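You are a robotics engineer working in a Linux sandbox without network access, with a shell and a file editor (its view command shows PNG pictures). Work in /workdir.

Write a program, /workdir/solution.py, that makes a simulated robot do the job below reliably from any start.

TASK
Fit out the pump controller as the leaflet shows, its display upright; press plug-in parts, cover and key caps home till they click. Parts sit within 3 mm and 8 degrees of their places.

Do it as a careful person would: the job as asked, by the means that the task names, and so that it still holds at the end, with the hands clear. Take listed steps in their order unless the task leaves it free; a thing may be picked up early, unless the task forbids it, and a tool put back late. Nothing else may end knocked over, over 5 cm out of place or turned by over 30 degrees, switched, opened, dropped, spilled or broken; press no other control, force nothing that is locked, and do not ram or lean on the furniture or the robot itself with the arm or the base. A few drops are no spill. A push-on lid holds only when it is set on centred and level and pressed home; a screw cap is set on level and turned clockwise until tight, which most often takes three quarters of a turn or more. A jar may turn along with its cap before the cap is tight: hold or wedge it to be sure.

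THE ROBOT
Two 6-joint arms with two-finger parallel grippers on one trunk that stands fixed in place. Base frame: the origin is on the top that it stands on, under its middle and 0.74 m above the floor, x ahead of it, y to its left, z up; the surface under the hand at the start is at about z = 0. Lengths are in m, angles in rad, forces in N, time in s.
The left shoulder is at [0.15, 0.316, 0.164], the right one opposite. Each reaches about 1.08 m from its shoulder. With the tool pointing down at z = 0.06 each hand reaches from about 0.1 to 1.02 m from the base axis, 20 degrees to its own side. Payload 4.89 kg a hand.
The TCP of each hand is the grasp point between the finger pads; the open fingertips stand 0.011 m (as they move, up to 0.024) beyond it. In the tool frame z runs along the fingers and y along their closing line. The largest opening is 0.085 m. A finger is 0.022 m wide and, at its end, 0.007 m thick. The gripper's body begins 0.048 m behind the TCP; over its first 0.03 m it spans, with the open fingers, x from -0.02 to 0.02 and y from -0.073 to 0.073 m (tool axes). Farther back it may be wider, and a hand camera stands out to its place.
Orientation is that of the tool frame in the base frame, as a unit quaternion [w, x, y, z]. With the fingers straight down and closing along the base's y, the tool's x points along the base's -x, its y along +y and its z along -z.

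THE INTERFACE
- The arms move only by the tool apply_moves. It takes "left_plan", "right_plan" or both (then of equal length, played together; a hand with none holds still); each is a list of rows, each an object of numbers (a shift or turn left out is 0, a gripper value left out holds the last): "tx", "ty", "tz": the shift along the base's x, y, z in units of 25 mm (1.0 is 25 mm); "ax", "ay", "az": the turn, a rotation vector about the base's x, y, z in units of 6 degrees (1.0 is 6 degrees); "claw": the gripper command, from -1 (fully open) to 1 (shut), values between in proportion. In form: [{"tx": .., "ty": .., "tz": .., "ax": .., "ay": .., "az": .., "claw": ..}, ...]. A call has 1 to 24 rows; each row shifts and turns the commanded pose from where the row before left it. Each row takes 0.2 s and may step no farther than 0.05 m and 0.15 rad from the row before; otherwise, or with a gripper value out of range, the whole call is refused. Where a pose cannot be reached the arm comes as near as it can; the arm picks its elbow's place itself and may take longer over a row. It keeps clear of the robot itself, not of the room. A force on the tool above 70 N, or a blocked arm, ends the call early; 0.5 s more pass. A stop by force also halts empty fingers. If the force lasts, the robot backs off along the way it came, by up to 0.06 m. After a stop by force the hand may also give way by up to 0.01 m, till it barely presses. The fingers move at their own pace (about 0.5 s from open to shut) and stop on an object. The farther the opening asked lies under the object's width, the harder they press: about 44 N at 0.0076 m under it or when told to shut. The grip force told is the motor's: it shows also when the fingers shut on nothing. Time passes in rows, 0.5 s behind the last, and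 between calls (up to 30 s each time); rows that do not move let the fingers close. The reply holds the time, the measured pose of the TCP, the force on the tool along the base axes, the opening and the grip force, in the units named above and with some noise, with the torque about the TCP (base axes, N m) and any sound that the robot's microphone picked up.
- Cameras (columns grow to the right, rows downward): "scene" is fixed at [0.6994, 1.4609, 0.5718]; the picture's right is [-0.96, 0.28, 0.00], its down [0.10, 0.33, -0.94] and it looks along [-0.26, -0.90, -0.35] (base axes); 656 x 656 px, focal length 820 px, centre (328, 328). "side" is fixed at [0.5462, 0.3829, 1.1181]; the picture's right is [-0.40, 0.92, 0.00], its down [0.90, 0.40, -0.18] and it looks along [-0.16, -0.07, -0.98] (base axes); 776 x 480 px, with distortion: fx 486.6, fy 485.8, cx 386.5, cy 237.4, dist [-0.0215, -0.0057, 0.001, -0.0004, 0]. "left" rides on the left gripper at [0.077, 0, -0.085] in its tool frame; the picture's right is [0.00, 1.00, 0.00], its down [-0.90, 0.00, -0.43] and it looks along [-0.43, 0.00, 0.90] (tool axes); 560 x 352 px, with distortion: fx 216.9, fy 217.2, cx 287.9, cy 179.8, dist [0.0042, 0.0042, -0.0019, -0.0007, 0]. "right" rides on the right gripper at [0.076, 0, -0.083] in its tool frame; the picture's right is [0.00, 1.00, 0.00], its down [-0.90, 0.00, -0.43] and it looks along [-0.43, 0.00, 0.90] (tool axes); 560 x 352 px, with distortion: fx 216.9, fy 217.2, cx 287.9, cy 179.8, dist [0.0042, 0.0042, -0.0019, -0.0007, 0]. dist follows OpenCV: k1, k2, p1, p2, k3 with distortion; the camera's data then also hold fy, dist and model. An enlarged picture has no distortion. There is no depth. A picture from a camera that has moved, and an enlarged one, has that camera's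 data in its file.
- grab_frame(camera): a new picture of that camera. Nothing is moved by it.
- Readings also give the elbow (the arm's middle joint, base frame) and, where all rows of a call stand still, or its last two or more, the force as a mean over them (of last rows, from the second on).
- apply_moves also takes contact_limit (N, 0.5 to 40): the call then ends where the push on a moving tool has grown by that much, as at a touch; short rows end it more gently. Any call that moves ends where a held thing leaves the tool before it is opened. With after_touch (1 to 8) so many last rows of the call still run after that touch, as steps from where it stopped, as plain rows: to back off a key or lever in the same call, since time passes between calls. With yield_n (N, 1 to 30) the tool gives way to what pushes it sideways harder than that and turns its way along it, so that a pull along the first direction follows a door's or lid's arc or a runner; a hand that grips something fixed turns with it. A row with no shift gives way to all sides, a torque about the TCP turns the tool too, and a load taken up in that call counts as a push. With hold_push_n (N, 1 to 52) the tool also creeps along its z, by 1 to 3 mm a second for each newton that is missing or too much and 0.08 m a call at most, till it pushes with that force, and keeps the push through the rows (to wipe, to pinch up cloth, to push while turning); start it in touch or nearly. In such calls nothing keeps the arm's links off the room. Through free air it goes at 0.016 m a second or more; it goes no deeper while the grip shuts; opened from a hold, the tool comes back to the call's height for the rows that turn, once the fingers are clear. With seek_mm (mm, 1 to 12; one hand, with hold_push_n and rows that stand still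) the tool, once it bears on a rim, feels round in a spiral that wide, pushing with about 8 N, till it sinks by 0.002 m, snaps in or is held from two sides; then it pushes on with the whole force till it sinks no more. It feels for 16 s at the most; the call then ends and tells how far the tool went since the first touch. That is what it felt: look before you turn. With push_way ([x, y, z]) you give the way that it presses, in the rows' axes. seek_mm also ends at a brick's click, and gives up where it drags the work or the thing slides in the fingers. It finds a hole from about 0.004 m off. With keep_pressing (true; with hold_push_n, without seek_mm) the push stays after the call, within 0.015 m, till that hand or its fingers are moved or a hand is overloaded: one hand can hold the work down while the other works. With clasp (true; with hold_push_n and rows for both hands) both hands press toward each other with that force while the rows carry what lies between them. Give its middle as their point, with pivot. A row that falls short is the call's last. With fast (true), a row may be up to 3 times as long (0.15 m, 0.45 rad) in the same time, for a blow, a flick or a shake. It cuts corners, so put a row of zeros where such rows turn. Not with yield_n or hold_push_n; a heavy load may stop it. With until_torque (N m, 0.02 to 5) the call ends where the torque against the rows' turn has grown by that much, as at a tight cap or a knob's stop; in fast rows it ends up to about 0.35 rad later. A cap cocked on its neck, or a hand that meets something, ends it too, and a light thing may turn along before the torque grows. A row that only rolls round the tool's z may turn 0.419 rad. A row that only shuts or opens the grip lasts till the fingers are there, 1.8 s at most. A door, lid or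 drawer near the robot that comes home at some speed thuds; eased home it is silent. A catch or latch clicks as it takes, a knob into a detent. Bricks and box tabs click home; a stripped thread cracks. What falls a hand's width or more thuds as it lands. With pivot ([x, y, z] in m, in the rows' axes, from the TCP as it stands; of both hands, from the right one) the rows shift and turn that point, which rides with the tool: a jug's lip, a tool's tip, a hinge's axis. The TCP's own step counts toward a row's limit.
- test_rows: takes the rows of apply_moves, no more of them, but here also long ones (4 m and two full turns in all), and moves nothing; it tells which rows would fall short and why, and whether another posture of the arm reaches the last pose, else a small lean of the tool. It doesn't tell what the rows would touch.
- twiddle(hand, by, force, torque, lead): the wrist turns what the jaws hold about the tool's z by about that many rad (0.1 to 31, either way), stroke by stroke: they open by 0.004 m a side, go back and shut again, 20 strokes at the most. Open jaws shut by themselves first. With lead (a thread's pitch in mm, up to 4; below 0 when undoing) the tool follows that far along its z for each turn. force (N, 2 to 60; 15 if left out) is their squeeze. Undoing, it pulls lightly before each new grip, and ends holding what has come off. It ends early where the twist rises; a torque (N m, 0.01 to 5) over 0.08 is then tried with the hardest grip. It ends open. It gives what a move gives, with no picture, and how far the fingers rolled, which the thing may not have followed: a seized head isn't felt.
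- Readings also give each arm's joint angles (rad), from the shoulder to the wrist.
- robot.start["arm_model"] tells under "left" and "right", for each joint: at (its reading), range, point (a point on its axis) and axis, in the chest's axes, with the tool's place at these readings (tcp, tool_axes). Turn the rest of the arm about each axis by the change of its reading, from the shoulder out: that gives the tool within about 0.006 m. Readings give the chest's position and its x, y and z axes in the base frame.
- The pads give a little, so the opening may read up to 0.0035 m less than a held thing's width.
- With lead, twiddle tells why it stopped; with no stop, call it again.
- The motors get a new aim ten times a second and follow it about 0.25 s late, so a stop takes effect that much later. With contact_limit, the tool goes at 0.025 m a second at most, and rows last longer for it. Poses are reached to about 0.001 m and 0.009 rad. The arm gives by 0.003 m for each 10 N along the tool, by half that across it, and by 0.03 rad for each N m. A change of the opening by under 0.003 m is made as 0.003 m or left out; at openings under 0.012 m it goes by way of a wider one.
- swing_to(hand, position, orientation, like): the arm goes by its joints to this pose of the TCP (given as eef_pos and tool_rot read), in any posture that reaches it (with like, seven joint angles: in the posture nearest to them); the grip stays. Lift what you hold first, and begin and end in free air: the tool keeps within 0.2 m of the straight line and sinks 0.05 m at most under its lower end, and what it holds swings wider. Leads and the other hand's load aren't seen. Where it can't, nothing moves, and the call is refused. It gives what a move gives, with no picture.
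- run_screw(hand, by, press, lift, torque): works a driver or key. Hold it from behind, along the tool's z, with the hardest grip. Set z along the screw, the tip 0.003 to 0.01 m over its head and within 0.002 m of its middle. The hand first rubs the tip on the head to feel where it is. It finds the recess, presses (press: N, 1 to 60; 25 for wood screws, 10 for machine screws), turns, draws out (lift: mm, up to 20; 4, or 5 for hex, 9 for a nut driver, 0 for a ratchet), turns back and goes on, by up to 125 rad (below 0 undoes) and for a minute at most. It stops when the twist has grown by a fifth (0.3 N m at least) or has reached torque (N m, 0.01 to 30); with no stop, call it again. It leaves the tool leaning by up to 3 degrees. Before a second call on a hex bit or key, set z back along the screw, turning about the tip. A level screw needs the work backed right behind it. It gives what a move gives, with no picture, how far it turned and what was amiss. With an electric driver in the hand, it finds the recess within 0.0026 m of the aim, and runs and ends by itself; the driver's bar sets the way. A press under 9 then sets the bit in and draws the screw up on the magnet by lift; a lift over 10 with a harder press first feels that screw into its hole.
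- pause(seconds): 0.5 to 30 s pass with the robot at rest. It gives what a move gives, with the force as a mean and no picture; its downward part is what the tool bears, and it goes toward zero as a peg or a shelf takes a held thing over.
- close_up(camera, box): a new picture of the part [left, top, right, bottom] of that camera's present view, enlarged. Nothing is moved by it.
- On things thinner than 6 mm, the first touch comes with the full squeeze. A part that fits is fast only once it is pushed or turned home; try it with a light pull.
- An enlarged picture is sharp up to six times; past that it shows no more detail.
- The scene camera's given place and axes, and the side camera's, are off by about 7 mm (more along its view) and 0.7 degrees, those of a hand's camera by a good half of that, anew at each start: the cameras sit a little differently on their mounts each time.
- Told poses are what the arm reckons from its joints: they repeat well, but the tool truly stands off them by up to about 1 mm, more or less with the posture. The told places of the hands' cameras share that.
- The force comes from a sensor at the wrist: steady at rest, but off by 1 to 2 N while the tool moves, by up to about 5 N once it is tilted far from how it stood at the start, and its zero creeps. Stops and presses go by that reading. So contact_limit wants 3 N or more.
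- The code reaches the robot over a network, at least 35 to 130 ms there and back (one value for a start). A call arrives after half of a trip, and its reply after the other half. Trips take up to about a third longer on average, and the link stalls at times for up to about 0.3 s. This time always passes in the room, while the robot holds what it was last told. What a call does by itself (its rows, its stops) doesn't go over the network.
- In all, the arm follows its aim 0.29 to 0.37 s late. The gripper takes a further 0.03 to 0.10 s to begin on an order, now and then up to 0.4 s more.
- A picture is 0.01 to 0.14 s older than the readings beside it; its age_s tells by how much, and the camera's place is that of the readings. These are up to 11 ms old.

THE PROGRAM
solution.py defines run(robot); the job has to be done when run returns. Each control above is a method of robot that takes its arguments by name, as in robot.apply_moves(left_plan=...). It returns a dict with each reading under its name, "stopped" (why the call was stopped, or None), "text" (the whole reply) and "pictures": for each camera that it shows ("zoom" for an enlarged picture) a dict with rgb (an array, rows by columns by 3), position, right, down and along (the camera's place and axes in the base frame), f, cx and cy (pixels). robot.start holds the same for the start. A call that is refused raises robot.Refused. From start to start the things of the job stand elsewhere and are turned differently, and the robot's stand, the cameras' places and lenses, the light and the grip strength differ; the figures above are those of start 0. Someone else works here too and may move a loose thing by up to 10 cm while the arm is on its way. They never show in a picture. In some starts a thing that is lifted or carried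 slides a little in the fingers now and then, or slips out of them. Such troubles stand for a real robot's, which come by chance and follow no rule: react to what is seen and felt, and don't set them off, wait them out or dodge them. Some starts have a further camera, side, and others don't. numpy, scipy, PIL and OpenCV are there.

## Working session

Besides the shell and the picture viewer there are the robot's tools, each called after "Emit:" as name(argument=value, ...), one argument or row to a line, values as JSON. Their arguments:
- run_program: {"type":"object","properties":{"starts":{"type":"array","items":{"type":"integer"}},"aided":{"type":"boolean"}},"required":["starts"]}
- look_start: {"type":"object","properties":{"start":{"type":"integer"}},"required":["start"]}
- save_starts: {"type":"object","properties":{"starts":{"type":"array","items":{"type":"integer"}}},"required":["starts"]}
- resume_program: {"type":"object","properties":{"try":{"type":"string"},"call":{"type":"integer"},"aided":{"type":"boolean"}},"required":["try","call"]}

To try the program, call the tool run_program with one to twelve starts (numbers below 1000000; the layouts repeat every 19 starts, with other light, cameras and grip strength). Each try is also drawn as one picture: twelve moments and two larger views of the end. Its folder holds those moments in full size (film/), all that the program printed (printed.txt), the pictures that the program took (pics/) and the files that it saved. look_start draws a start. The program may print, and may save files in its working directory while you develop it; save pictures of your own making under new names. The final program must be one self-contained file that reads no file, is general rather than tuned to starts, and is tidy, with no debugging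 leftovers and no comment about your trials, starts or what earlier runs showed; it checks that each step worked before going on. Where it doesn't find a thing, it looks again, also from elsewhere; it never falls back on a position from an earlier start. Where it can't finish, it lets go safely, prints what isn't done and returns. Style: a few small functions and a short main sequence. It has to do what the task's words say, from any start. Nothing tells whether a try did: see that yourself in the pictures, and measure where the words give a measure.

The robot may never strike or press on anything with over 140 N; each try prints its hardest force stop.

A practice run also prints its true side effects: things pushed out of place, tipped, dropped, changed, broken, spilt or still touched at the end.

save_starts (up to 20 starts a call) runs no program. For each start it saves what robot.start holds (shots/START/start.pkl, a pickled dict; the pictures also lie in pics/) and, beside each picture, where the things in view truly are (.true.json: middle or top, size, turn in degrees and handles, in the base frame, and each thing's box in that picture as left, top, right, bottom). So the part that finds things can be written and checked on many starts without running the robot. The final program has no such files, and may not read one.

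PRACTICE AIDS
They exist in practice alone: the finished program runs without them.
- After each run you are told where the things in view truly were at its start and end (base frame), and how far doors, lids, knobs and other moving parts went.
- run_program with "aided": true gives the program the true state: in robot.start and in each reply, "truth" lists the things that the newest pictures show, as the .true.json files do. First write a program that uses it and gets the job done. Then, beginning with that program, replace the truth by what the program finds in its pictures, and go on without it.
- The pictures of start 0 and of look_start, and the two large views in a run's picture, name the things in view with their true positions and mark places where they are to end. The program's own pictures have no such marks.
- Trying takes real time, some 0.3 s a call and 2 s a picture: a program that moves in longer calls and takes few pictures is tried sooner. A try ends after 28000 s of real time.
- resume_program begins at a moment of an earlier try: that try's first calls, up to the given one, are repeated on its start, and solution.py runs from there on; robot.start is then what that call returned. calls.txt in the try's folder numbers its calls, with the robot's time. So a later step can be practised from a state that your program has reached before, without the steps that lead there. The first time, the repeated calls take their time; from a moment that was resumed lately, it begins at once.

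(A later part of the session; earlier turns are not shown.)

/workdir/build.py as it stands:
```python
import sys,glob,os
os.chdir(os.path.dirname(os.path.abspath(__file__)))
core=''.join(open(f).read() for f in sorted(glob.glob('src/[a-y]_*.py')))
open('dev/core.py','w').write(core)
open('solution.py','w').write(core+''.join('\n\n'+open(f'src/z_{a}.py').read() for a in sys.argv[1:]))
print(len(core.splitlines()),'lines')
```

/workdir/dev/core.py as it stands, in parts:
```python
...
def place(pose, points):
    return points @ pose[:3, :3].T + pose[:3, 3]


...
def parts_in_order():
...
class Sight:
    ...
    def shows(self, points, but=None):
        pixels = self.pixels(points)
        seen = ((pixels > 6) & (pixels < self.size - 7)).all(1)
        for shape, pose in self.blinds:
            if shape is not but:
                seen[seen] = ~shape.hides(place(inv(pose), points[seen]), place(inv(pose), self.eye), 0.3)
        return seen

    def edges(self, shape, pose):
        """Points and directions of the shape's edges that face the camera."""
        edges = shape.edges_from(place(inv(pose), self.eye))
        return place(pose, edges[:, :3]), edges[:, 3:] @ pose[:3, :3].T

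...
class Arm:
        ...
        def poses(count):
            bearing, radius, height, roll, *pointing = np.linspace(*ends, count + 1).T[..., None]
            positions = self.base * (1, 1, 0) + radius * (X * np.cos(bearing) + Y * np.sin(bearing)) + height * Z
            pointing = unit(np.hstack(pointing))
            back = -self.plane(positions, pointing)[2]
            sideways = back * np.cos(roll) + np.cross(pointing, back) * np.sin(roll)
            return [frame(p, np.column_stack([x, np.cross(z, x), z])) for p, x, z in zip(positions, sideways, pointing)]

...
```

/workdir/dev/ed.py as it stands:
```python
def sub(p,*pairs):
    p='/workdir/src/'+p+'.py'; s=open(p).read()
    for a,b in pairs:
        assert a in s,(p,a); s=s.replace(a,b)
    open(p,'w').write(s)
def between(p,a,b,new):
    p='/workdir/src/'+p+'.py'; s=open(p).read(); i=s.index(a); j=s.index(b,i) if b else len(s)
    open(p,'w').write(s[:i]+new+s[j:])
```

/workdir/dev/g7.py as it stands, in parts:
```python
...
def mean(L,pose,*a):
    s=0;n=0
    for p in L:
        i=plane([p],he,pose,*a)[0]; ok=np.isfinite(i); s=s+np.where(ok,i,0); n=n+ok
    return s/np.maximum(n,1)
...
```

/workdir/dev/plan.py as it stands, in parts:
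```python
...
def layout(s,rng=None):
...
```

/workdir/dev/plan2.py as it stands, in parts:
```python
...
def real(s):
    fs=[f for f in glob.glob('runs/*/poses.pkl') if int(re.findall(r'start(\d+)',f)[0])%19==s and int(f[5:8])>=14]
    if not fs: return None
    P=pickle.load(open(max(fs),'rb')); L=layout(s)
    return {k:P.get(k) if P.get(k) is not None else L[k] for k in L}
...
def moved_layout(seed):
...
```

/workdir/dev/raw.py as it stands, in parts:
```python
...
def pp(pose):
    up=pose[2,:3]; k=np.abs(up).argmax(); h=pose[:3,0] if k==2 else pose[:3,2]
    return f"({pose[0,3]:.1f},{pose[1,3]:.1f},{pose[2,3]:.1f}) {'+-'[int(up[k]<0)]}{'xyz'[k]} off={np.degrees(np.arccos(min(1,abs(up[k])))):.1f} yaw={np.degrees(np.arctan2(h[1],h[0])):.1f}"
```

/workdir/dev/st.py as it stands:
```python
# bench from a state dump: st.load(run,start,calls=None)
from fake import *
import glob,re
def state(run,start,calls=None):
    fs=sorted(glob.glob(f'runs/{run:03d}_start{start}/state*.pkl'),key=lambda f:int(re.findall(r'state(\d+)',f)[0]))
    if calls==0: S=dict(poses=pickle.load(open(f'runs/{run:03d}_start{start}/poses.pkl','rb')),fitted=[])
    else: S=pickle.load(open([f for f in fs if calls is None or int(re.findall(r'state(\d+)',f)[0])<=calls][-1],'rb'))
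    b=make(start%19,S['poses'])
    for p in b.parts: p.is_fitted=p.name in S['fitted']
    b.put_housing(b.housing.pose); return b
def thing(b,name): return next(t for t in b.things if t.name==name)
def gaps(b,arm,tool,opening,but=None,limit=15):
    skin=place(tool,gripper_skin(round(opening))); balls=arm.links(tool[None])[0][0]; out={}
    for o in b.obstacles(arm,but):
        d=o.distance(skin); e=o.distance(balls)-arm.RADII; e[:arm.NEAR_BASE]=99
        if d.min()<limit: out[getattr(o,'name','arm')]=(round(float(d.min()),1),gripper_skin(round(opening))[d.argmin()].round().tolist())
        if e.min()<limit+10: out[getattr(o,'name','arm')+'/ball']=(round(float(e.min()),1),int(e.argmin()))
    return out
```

Emit:
resume_program(
  try="024_start112",
  call=830,
)

```text
start 112: the program ran to its end; ended at 1292 s after 106 calls; force stops 0; side effects: none; picture: runs/027_start112/film.png
truly, at the start (base frame, m): white capacitor middle [0.229, 0.284, 0.028], turned -139.0 degrees; green terminal plug middle [0.615, 0.532, 0.007], turned -86.0 degrees; orange terminal plug middle [0.612, 0.272, 0.007], turned -73.0 degrees; grey terminal plug middle [0.358, 0.466, 0.007], turned -173.0 degrees; black relay middle [0.397, 0.504, 0.007], turned -70.0 degrees; purple flow module middle [0.556, 0.198, 0.006], turned -6.0 degrees; blue relay middle [0.502, 0.114, 0.007], turned 107.0 degrees; red fuse middle [0.248, 0.235, 0.006], turned -30.0 degrees; yellow fuse middle [0.671, 0.302, 0.006], turned -33.0 degrees; display module middle [0.379, 0.381, 0.017], turned -172.0 degrees; controller cover middle [0.38, -0.055, 0.027], turned 51.0 degrees; red key cap middle [0.23, 0.377, 0.006], turned 27.0 degrees; yellow key cap middle [0.332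, 0.297, 0.006], turned 38.0 degrees; white key cap middle [0.437, 0.112, 0.006], turned -86.0 degrees; black key cap middle [0.079, 0.269, 0.006], turned 19.0 degrees; controller housing middle [0.412, 0.235, 0.03], turned -135.0 degrees
truly, at the end (base frame, m): white capacitor middle [0.407, 0.23, 0.048], turned 176.0 degrees; green terminal plug middle [0.478, 0.255, 0.036], turned -135.0 degrees; orange terminal plug middle [0.455, 0.278, 0.036], turned 45.0 degrees; grey terminal plug middle [0.432, 0.3, 0.036], turned -134.0 degrees; black relay middle [0.454, 0.233, 0.038], turned -134.0 degrees; purple flow module middle [0.431, 0.255, 0.035], turned 46.0 degrees; blue relay middle [0.409, 0.276, 0.035], turned 45.0 degrees; red fuse middle [0.435, 0.202, 0.033], turned -134.0 degrees; yellow fuse middle [0.381, 0.259, 0.033], turned 45.0 degrees; display module middle [0.387, 0.176, 0.038], turned -135.0 degrees; controller cover middle [0.407, 0.23, 0.055], turned -135.0 degrees; red key cap middle [0.23, 0.377, 0.006], turned 27.0 degrees; yellow key cap middle [0.332, 0.297, 0.006], turned 38.0 degrees; white key cap middle [0.471, 0.133, 0.006], turned 23.0 degrees; black key cap middle [0.33, 0.2, 0.057], turned -176.0 degrees; controller housing middle [0.412, 0.235, 0.03], turned -134.0 degrees
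cover: resumed
solution.py:411: RuntimeWarning: Mean of empty slice.
  return self.shows(self.edges(shape, pose)[0], shape).mean()
  ret = ret.dtype.type(ret / rcount)
end 1291.8 106 21
```

```bash
cd /workdir && python3 - <<'E'
import sys; sys.path.insert(0,'dev')
from ed import *
sub('c_vision',('''        return self.shows(self.edges(shape, pose)[0], shape).mean()''','''        points = self.edges(shape, pose)[0]
        return self.shows(points, shape).sum() / max(len(points), 1)'''))
E
cat > resume.json <<'E'
{"start":106,"state":"/workdir/runs/024_start106/poses.pkl","hold":"/workdir/runs/024_start106/v0059_hold.pkl","only":["grey plug","display"]}
E
python3 build.py dev resume
```

```text
1552 lines
```

Emit:
resume_program(
  try="024_start106",
  call=201,
)

```text
start 106: the program ran to its end; ended at 451 s after 137 calls; force stops 0; side effects: none; picture: runs/028_start106/film.png
truly, at the start (base frame, m): white capacitor middle [0.242, 0.237, 0.028], turned 112.0 degrees; green terminal plug middle [0.535, 0.553, 0.007], turned 38.0 degrees; orange terminal plug middle [0.377, 0.364, 0.007], turned -122.0 degrees; grey terminal plug middle [0.443, 0.075, 0.007], turned -40.0 degrees; black relay middle [0.714, 0.374, 0.007], turned -76.0 degrees; purple flow module middle [0.58, 0.235, 0.006], turned -107.0 degrees; blue relay middle [0.57, 0.179, 0.007], turned 66.0 degrees; red fuse middle [0.595, 0.546, 0.006], turned 59.0 degrees; yellow fuse middle [0.467, 0.434, 0.006], turned 78.0 degrees; display module middle [0.475, 0.116, 0.017], turned 113.0 degrees; controller cover middle [0.353, -0.08, 0.027], turned 128.0 degrees; red key cap middle [0.125, 0.169, 0.006], turned -101.0 degrees; yellow key cap middle [0.341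, 0.072, 0.006], turned -27.0 degrees; white key cap middle [0.151, 0.264, 0.006], turned 24.0 degrees; black key cap middle [0.388, 0.041, 0.006], turned -132.0 degrees; black parts holder middle [0.566, 0.389, 0.007], turned -135.0 degrees
truly, at the end (base frame, m): white capacitor middle [0.242, 0.237, 0.028], turned 112.0 degrees; green terminal plug middle [0.535, 0.553, 0.007], turned 38.0 degrees; orange terminal plug middle [0.377, 0.364, 0.007], turned -122.0 degrees; grey terminal plug middle [0.432, 0.3, 0.035], turned 44.0 degrees; black relay middle [0.714, 0.374, 0.007], turned -76.0 degrees; purple flow module middle [0.58, 0.235, 0.006], turned -107.0 degrees; blue relay middle [0.57, 0.179, 0.007], turned 66.0 degrees; red fuse middle [0.595, 0.546, 0.006], turned 59.0 degrees; yellow fuse middle [0.467, 0.434, 0.006], turned 78.0 degrees; display module middle [0.386, 0.176, 0.038], turned -135.0 degrees; controller cover middle [0.353, -0.08, 0.027], turned 128.0 degrees; red key cap middle [0.125, 0.169, 0.006], turned -101.0 degrees; yellow key cap middle [0.341, 0.072, 0.006], turned -27.0 degrees; white key cap middle [0.151, 0.264, 0.006], turned 24.0 degrees; black key cap middle [0.388, 0.041, 0.006], turned -132.0 degrees; controller housing middle [0.411, 0.235, 0.03], turned -135.0 degrees
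grey plug: resumed
end 450.9 137 33
```

```bash
cd /workdir && grep -v -E 'identify.* no |^\S+ wide' runs/028_start106/log.txt | cut -c1-200 | head -70
```

```text
[273|3] hold True #1 a=1.00 slid [-0.0, -0.0, 0.0] [-0.0, -0.0, 0.0] w=14.0
[279|7] hold True #2 a=0.96 slid [-0.0, -0.0, 0.0] [0.0, 0.0, -0.2] w=14.0
[285|10]   send {'contact_limit': 3} stopped:  the force on the tool changed by as much as  heard: None F [0.8, -0.1, 2.6] part in housing (-205.7,142.7,0.1) +z off=0.2 yaw=-164.9 []
[287|12] put grey plug (653.2,273.8,0.1) +z off=0.2 yaw=60.0
[290|16] identify #4 OK [('display', 0.91), ('black relay', 0.53), ('capacitor', 0.49), ('black key cap', 0.36)] (527.3,154.9,15.0) +x off=0.0 yaw=-135.2 1.7s
[290|17] identify #5 OK [('capacitor', 0.89), ('black relay', 0.5), ('grey plug', 0.48), ('black key cap', 0.39), ('white key cap', 0.39)] (241.9,237.0,0.0) +z off=0.0 yaw=-22.5 1.9s
[290|18] identify #6 OK [('black key cap', 0.89), ('black relay', 0.54)] (379.6,31.2,6.0) +x off=0.0 yaw=48.2 1.1s
[290|20] identify #8 OK [('orange plug', 0.99)] (369.5,352.2,7.0) +x off=0.0 yaw=59.0 0.5s
[290|21] identify #9 OK [('blue relay', 1.0)] (575.8,191.2,6.5) +x off=0.0 yaw=-113.7 0.5s
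[290|26] identify #14 OK [('yellow fuse', 0.99), ('yellow key cap', 0.49)] (454.9,437.7,6.0) +x off=0.0 yaw=-12.6 0.9s
[290|27] identify #15 OK [('flow module', 0.95)] (576.7,223.0,6.0) +x off=0.0 yaw=72.4 0.5s
[290|28] identify #16 OK [('yellow key cap', 0.92)] (329.2,77.8,6.0) +x off=0.0 yaw=-27.6 0.5s
[312|36] identify #22 OK [('cover', 0.96)] (352.8,-79.7,0.0) +z off=0.0 yaw=128.1 0.5s
[312|37] identify #23 OK [('black relay', 0.92)] (719.0,357.4,7.0) +x off=0.0 yaw=104.1 0.4s
[312|38] identify #24 OK [('red key cap', 0.94), ('red fuse', 0.66)] (122.5,156.3,6.0) +x off=0.0 yaw=78.2 1.0s
[312|39] identify #25 OK [('grey plug', 0.95), ('white key cap', 0.63)] (653.8,273.6,-0.0) +z off=0.0 yaw=61.5 1.0s
[312|40] identify #26 OK [('white key cap', 0.97)] (163.0,269.3,6.0) +x off=0.0 yaw=-155.9 0.7s
[324|45] identify #28 OK [('green plug', 0.93)] (547.2,563.0,7.0) +x off=0.0 yaw=-141.9 0.6s
[324|46] identify #29 OK [('red fuse', 0.93)] (584.8,552.9,6.0) +x off=0.0 yaw=-31.3 0.6s
[333|53] locate grey plug left True ['#30', '#31'] [0.83, 0.92] (653.6,273.9,0.0) +z off=0.0 yaw=59.4 moved [-0.2, 0.3, 0.0] [0.0, 0.0, -2.2]
[347|64] take grey plug left #32 a=0.99 seen [-0.4, -0.2, -0.0] [-0.0, -0.0, -0.0] width 14.4/14/26 tool (652.2,273.3,61.7) -z off=0.2 yaw=149.3 held [-0.2, -0.0, -1.5] [0.1, 0.0, -0.0]
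[352|68] hold True #33 a=1.00 slid [-0.2, 0.1, -0.1] [-0.0, -0.0, 0.0] w=14.0
[352|69] housing #34 [-0.1, -0.1, 0.0] [0.0, 0.0, 0.0]
[356|72]   send {'contact_limit': 5} stopped: the force on the tool changed by as much as w heard: None F [-0.1, -0.1, 2.0] part in housing (-67.5,-30.6,27.5) +z off=0.3 yaw=180.0 []
[361|73]   send {'hold_push_n': 33, 'seek_mm': 3} stopped:  it sank and bears again, or is held from two heard: snap F [-0.7, 0.1, 2.7] part in housing (-67.8,-31.1,20.7) +z off=0.3 yaw=180.0 [[-0.000
[363|76] housing #35 [-0.4, -0.0, 0.0] [0.0, 0.0, 0.2]
[363|77] proud #36 -0.47628809178992526 a=1.00 
[363|77] DONE grey plug cpu 25
[372|84] locate display left True ['#37', '#38'] [1.0, 0.98] (527.6,154.8,15.0) -x off=0.0 yaw=-135.8 moved [0.2, -0.0, -0.0] [128.4, 126.1, 0.1]
[372|84] seating_plan display left False 0.0s
[389|95] take display left #39 a=1.00 seen [0.1, 0.3, -0.1] [0.0, -0.0, 0.2] width 50.1/50/62 tool (509.4,137.6,51.4) -z off=34.7 yaw=-135.7 held [-0.1, -0.0, -0.8] [0.1, -0.3, -0.1]
[398|99] hold True #40 a=1.00 slid [-0.2, 0.0, -0.1] [0.0, -0.0, -0.0] w=50.1
[404|102]   send {'contact_limit': 3} stopped:  the force on the tool changed by as much as  heard: None F [1.2, -0.5, 2.7] part in housing (-369.2,32.1,-0.3) +z off=0.1 yaw=-15.0 []
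[406|104] put display (689.8,468.3,-0.3) +z off=0.1 yaw=-150.0
[418|111] locate display left True ['#41', '#42'] [0.99, 1.0] (689.6,468.2,0.0) +z off=0.0 yaw=-149.8 moved [-0.2, -0.2, 0.3] [-0.0, -0.1, 0.2]
[431|122] take display left #43 a=1.00 seen [0.4, -0.2, -0.0] [0.0, 0.0, -0.0] width 30.0/30/42 tool (689.4,467.9,67.9) -z off=0.1 yaw=120.0 held [-0.0, -0.0, 0.2] [0.1, 0.1, -0.1]
[437|126] hold True #44 a=0.99 slid [-0.0, 0.2, 0.0] [0.2, -0.0, 0.0] w=30.0
[437|127] housing #45 [-0.0, 0.1, 0.0] [0.0, 0.0, -0.0]
[442|130]   send {'contact_limit': 5} stopped: the force on the tool changed by as much as w heard: None F [0.5, 0.4, 1.8] part in housing (51.8,24.1,28.3) +z off=0.2 yaw=89.6 []
[446|131]   send {'hold_push_n': 33, 'seek_mm': 3} stopped:  it sank and bears again, or is held from two heard: snap F [-0.1, 0.6, 2.6] part in housing (51.9,23.9,20.9) +z off=0.1 yaw=89.6 [[-0.0001,
[448|134] housing #46 [0.1, -0.1, 0.0] [0.0, 0.0, 0.0]
[448|135] proud #47 -0.5091104057960898 a=0.97 
[448|135] DONE display cpu 33
```

```bash
cd /workdir && cat dev/plan2.py
```

```text
# offline planning test: real surveyed layouts (S) or random ones (rS)
from st import *
from plan import layout
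def real(s):
    fs=[f for f in glob.glob('runs/*/poses.pkl') if int(re.findall(r'start(\d+)',f)[0])%19==s and int(f[5:8])>=14]
    if not fs: return None
    P=pickle.load(open(max(fs),'rb')); L=layout(s)
    return {k:P.get(k) if P.get(k) is not None else L[k] for k in L}
def random_layout(seed):
    rng=np.random.default_rng(seed); have=[s for s in range(19) if real(s)]; s=rng.choice(have); P=real(s)
    b=make(s,P); H=P['housing']
    for p in b.parts: p.pose=None
    Ls=[layout(k) for k in range(19) if (k==2)==(s==2)]
    for p in [b.parts[10]]+b.parts:
        while p.pose is None:
            L=Ls[rng.integers(len(Ls))]; names=['cover'] if p.name=='cover' else [n for n in L if n not in ('cover','housing','leaflet') and 'holder' not in n] if s==2 else [n for n in L if (('cap' in n or n=='display') and 'cap' in p.name or p.name=='display' and 'cap' in n or n==p.name)]
            src=L.get(names[rng.integers(len(names))])
            if src is None: continue
            xy=(H@inv(L['housing'])@src)[:2,3]+rng.normal(0,25,2)
            rest=p.rests[0] if p.name in('cover','display','capacitor') else p.rests[1]
            pose=shift(*xy)@turn(Z,rng.uniform(0,360))@rest; pts=place(pose,p.shape.skin(5))
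            if min(t.distance(pts).min() for t in b.known())>15 and min(norm((pts-a.base)[:,:2],axis=1).min() for a in b.arms)>110 and place(inv(P['leaflet']),pts)[:,1].max()<0 or 0: p.pose=pose
            elif p.name=='cover' and min(t.distance(pts).min() for t in b.known())>15: p.pose=pose
    return s,{t.name:t.pose for t in b.things}
def moved_layout(seed):
    rng=np.random.default_rng(seed)
    while True:
        s=int(rng.integers(19)); P=real(s); H=P['housing']
        G=shift(rng.uniform(330,520),rng.uniform(-330,330))@turn(Z,rng.choice([-45,-90,-135,-60,-120])); P={k:G@inv(H)@v for k,v in P.items()}
        T={t.name:t for t in [housing(),*furnishings(),*parts_in_order()]}; ok=True
        for k,v in P.items():
            pts=place(v,T[k].shape.skin(T[k].shape.size.max()/6)); d=[norm(pts[:,:2]-[60,y],axis=1) for y in (420,-420)]
            if min(d[0].min(),d[1].min())<(250 if k=='leaflet' else 130) or MAST.distance(pts).min()<25 or pts[:,0].min()<20 or (k!='leaflet' and min(d[0].mean(),d[1].mean())>800): ok=False
        if ok: print('   ',seed,G[:2,3].round(),round(heading_of(G)),end=' '); return s,P
def sim(tag,only=None):
    s,P=random_layout(int(tag[1:])) if tag[0]=='r' else moved_layout(int(tag[1:])) if tag[0]=='m' else (int(tag),real(int(tag)))
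    if P is None: return
    b=make(s,P); out=[]; t0=time.process_time()
    Bench.look=lambda b,a,*k:b.sight(a,a.pose)
    for part in b.parts:
        steps=''; arm=b.arms[0]; t1=time.process_time()
        if only and part.name!=only: part.is_fitted=True; b.put_housing(b.housing.pose); continue
        if only: return b,part
        at=part.centre().round()[:2]
        try:
            for k in range(5):
                arm=b.arms[0]; n=len(close_views(b,arm,part))
                if n<2: steps+=f'v{n}'
                plan=seating_plan(b,arm,part)
                if plan:
                    g,seat=plan; setpose(arm,shift(z=LIFT)@part.pose@g.hand,g.width); arm.held=inv(g.hand)
                    if not b.go(arm,shift(z=entry_height(b,part,seat)+14)@b.housing.pose@seat@g.hand,part): raise Mishap('no way to seat')
                    setpose(arm,b.housing.pose@seat@g.hand@shift(z=-BACK),g.width+5); arm.held=None; part.is_fitted=True; b.put_housing(b.housing.pose); steps+='S'; break
                plan=carrying_plan(b,arm,part)
                if not plan:
                    arm=b.arms[1]; make_way(b,arm); n=len(close_views(b,arm,part)); plan=carrying_plan(b,arm,part); steps+='h'+(f'v{n}' if n<2 else '')
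                if not plan: raise Mishap('no grip')
                g,rest=plan; part.tried.append(part.pose@g.hand); setpose(arm,shift(z=LIFT)@part.pose@g.hand,g.width); arm.held=inv(g.hand)
                for pose in islice(free_places(b,arm,part,rest),40):
                    if b.go(arm,shift(z=LIFT)@pose@g.hand,part): break
                else: pose=part.pose; steps+='(back)'
                part.pose=pose; setpose(arm,pose@g.hand@shift(z=-BACK),g.width+12); arm.held=None
                steps+=('U' if rest[2,2]>.9 else 'L')+('' if g.opening-g.width>6 else "'")
                make_way(b,b.arms[0])
            else: raise Mishap('loop')
        except Mishap as e:
            steps+=f'!{e} {part.name}@{at}'; part.is_fitted=True; b.put_housing(b.housing.pose)
            for a in b.arms: a.held=None; setpose(a,a.stance(a.bearing(a.pose[:3,3]) if a is b.arms[0] else 45*-a.sense,360,400))
            make_way(b,b.arms[0])
        dt=time.process_time()-t1
        out.append(steps+(f'({dt:.0f}s)' if dt>10 else ''))
    print(tag,f'L{s}' if tag[0]=='r' else '',' '.join(out),f'{time.process_time()-t0:.0f}s',flush=True)
if __name__=='__main__':
    for s in sys.argv[1:]: sim(s)
```

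```bash
cd /workdir && python3 build.py dev && cat > dev/c3.py <<'E'
from plan2 import *
from raw import pp
for seed in (18,19,20):
    s,P=moved_layout(seed); R=real(s); L=layout(s)
    print('layout',s,pp(R['black relay']),pp(L['black relay']))
for s in range(19):
    R=real(s); L=layout(s); T={t.name:t for t in parts_in_order()}
    for k in T:
        if R and L.get(k) is not None and norm(place(R[k],T[k].shape.middle)-place(L[k],T[k].shape.middle))>6: print(s,k,pp(R[k]),pp(L[k]))
E
python3 dev/c3.py
```

```text
1552 lines
    18 [ 466. -145.] -90 layout 16 (442.0,421.7,7.0) +x off=0.0 yaw=132.0 (442.0,421.7,7.0) +x off=0.0 yaw=132.0
    19 [389. 144.] -45 layout 16 (442.0,421.7,7.0) +x off=0.0 yaw=132.0 (442.0,421.7,7.0) +x off=0.0 yaw=132.0
    20 [ 418. -250.] -90 layout 16 (442.0,421.7,7.0) +x off=0.0 yaw=132.0 (442.0,421.7,7.0) +x off=0.0 yaw=132.0
13 yellow fuse (313.0,292.8,-0.0) +z off=0.0 yaw=-43.9 (376.0,393.1,6.0) +x off=0.0 yaw=28.0
16 capacitor (403.4,458.7,14.0) +x off=0.0 yaw=-46.4 (359.0,53.0,0.0) +z off=0.0 yaw=93.0
```

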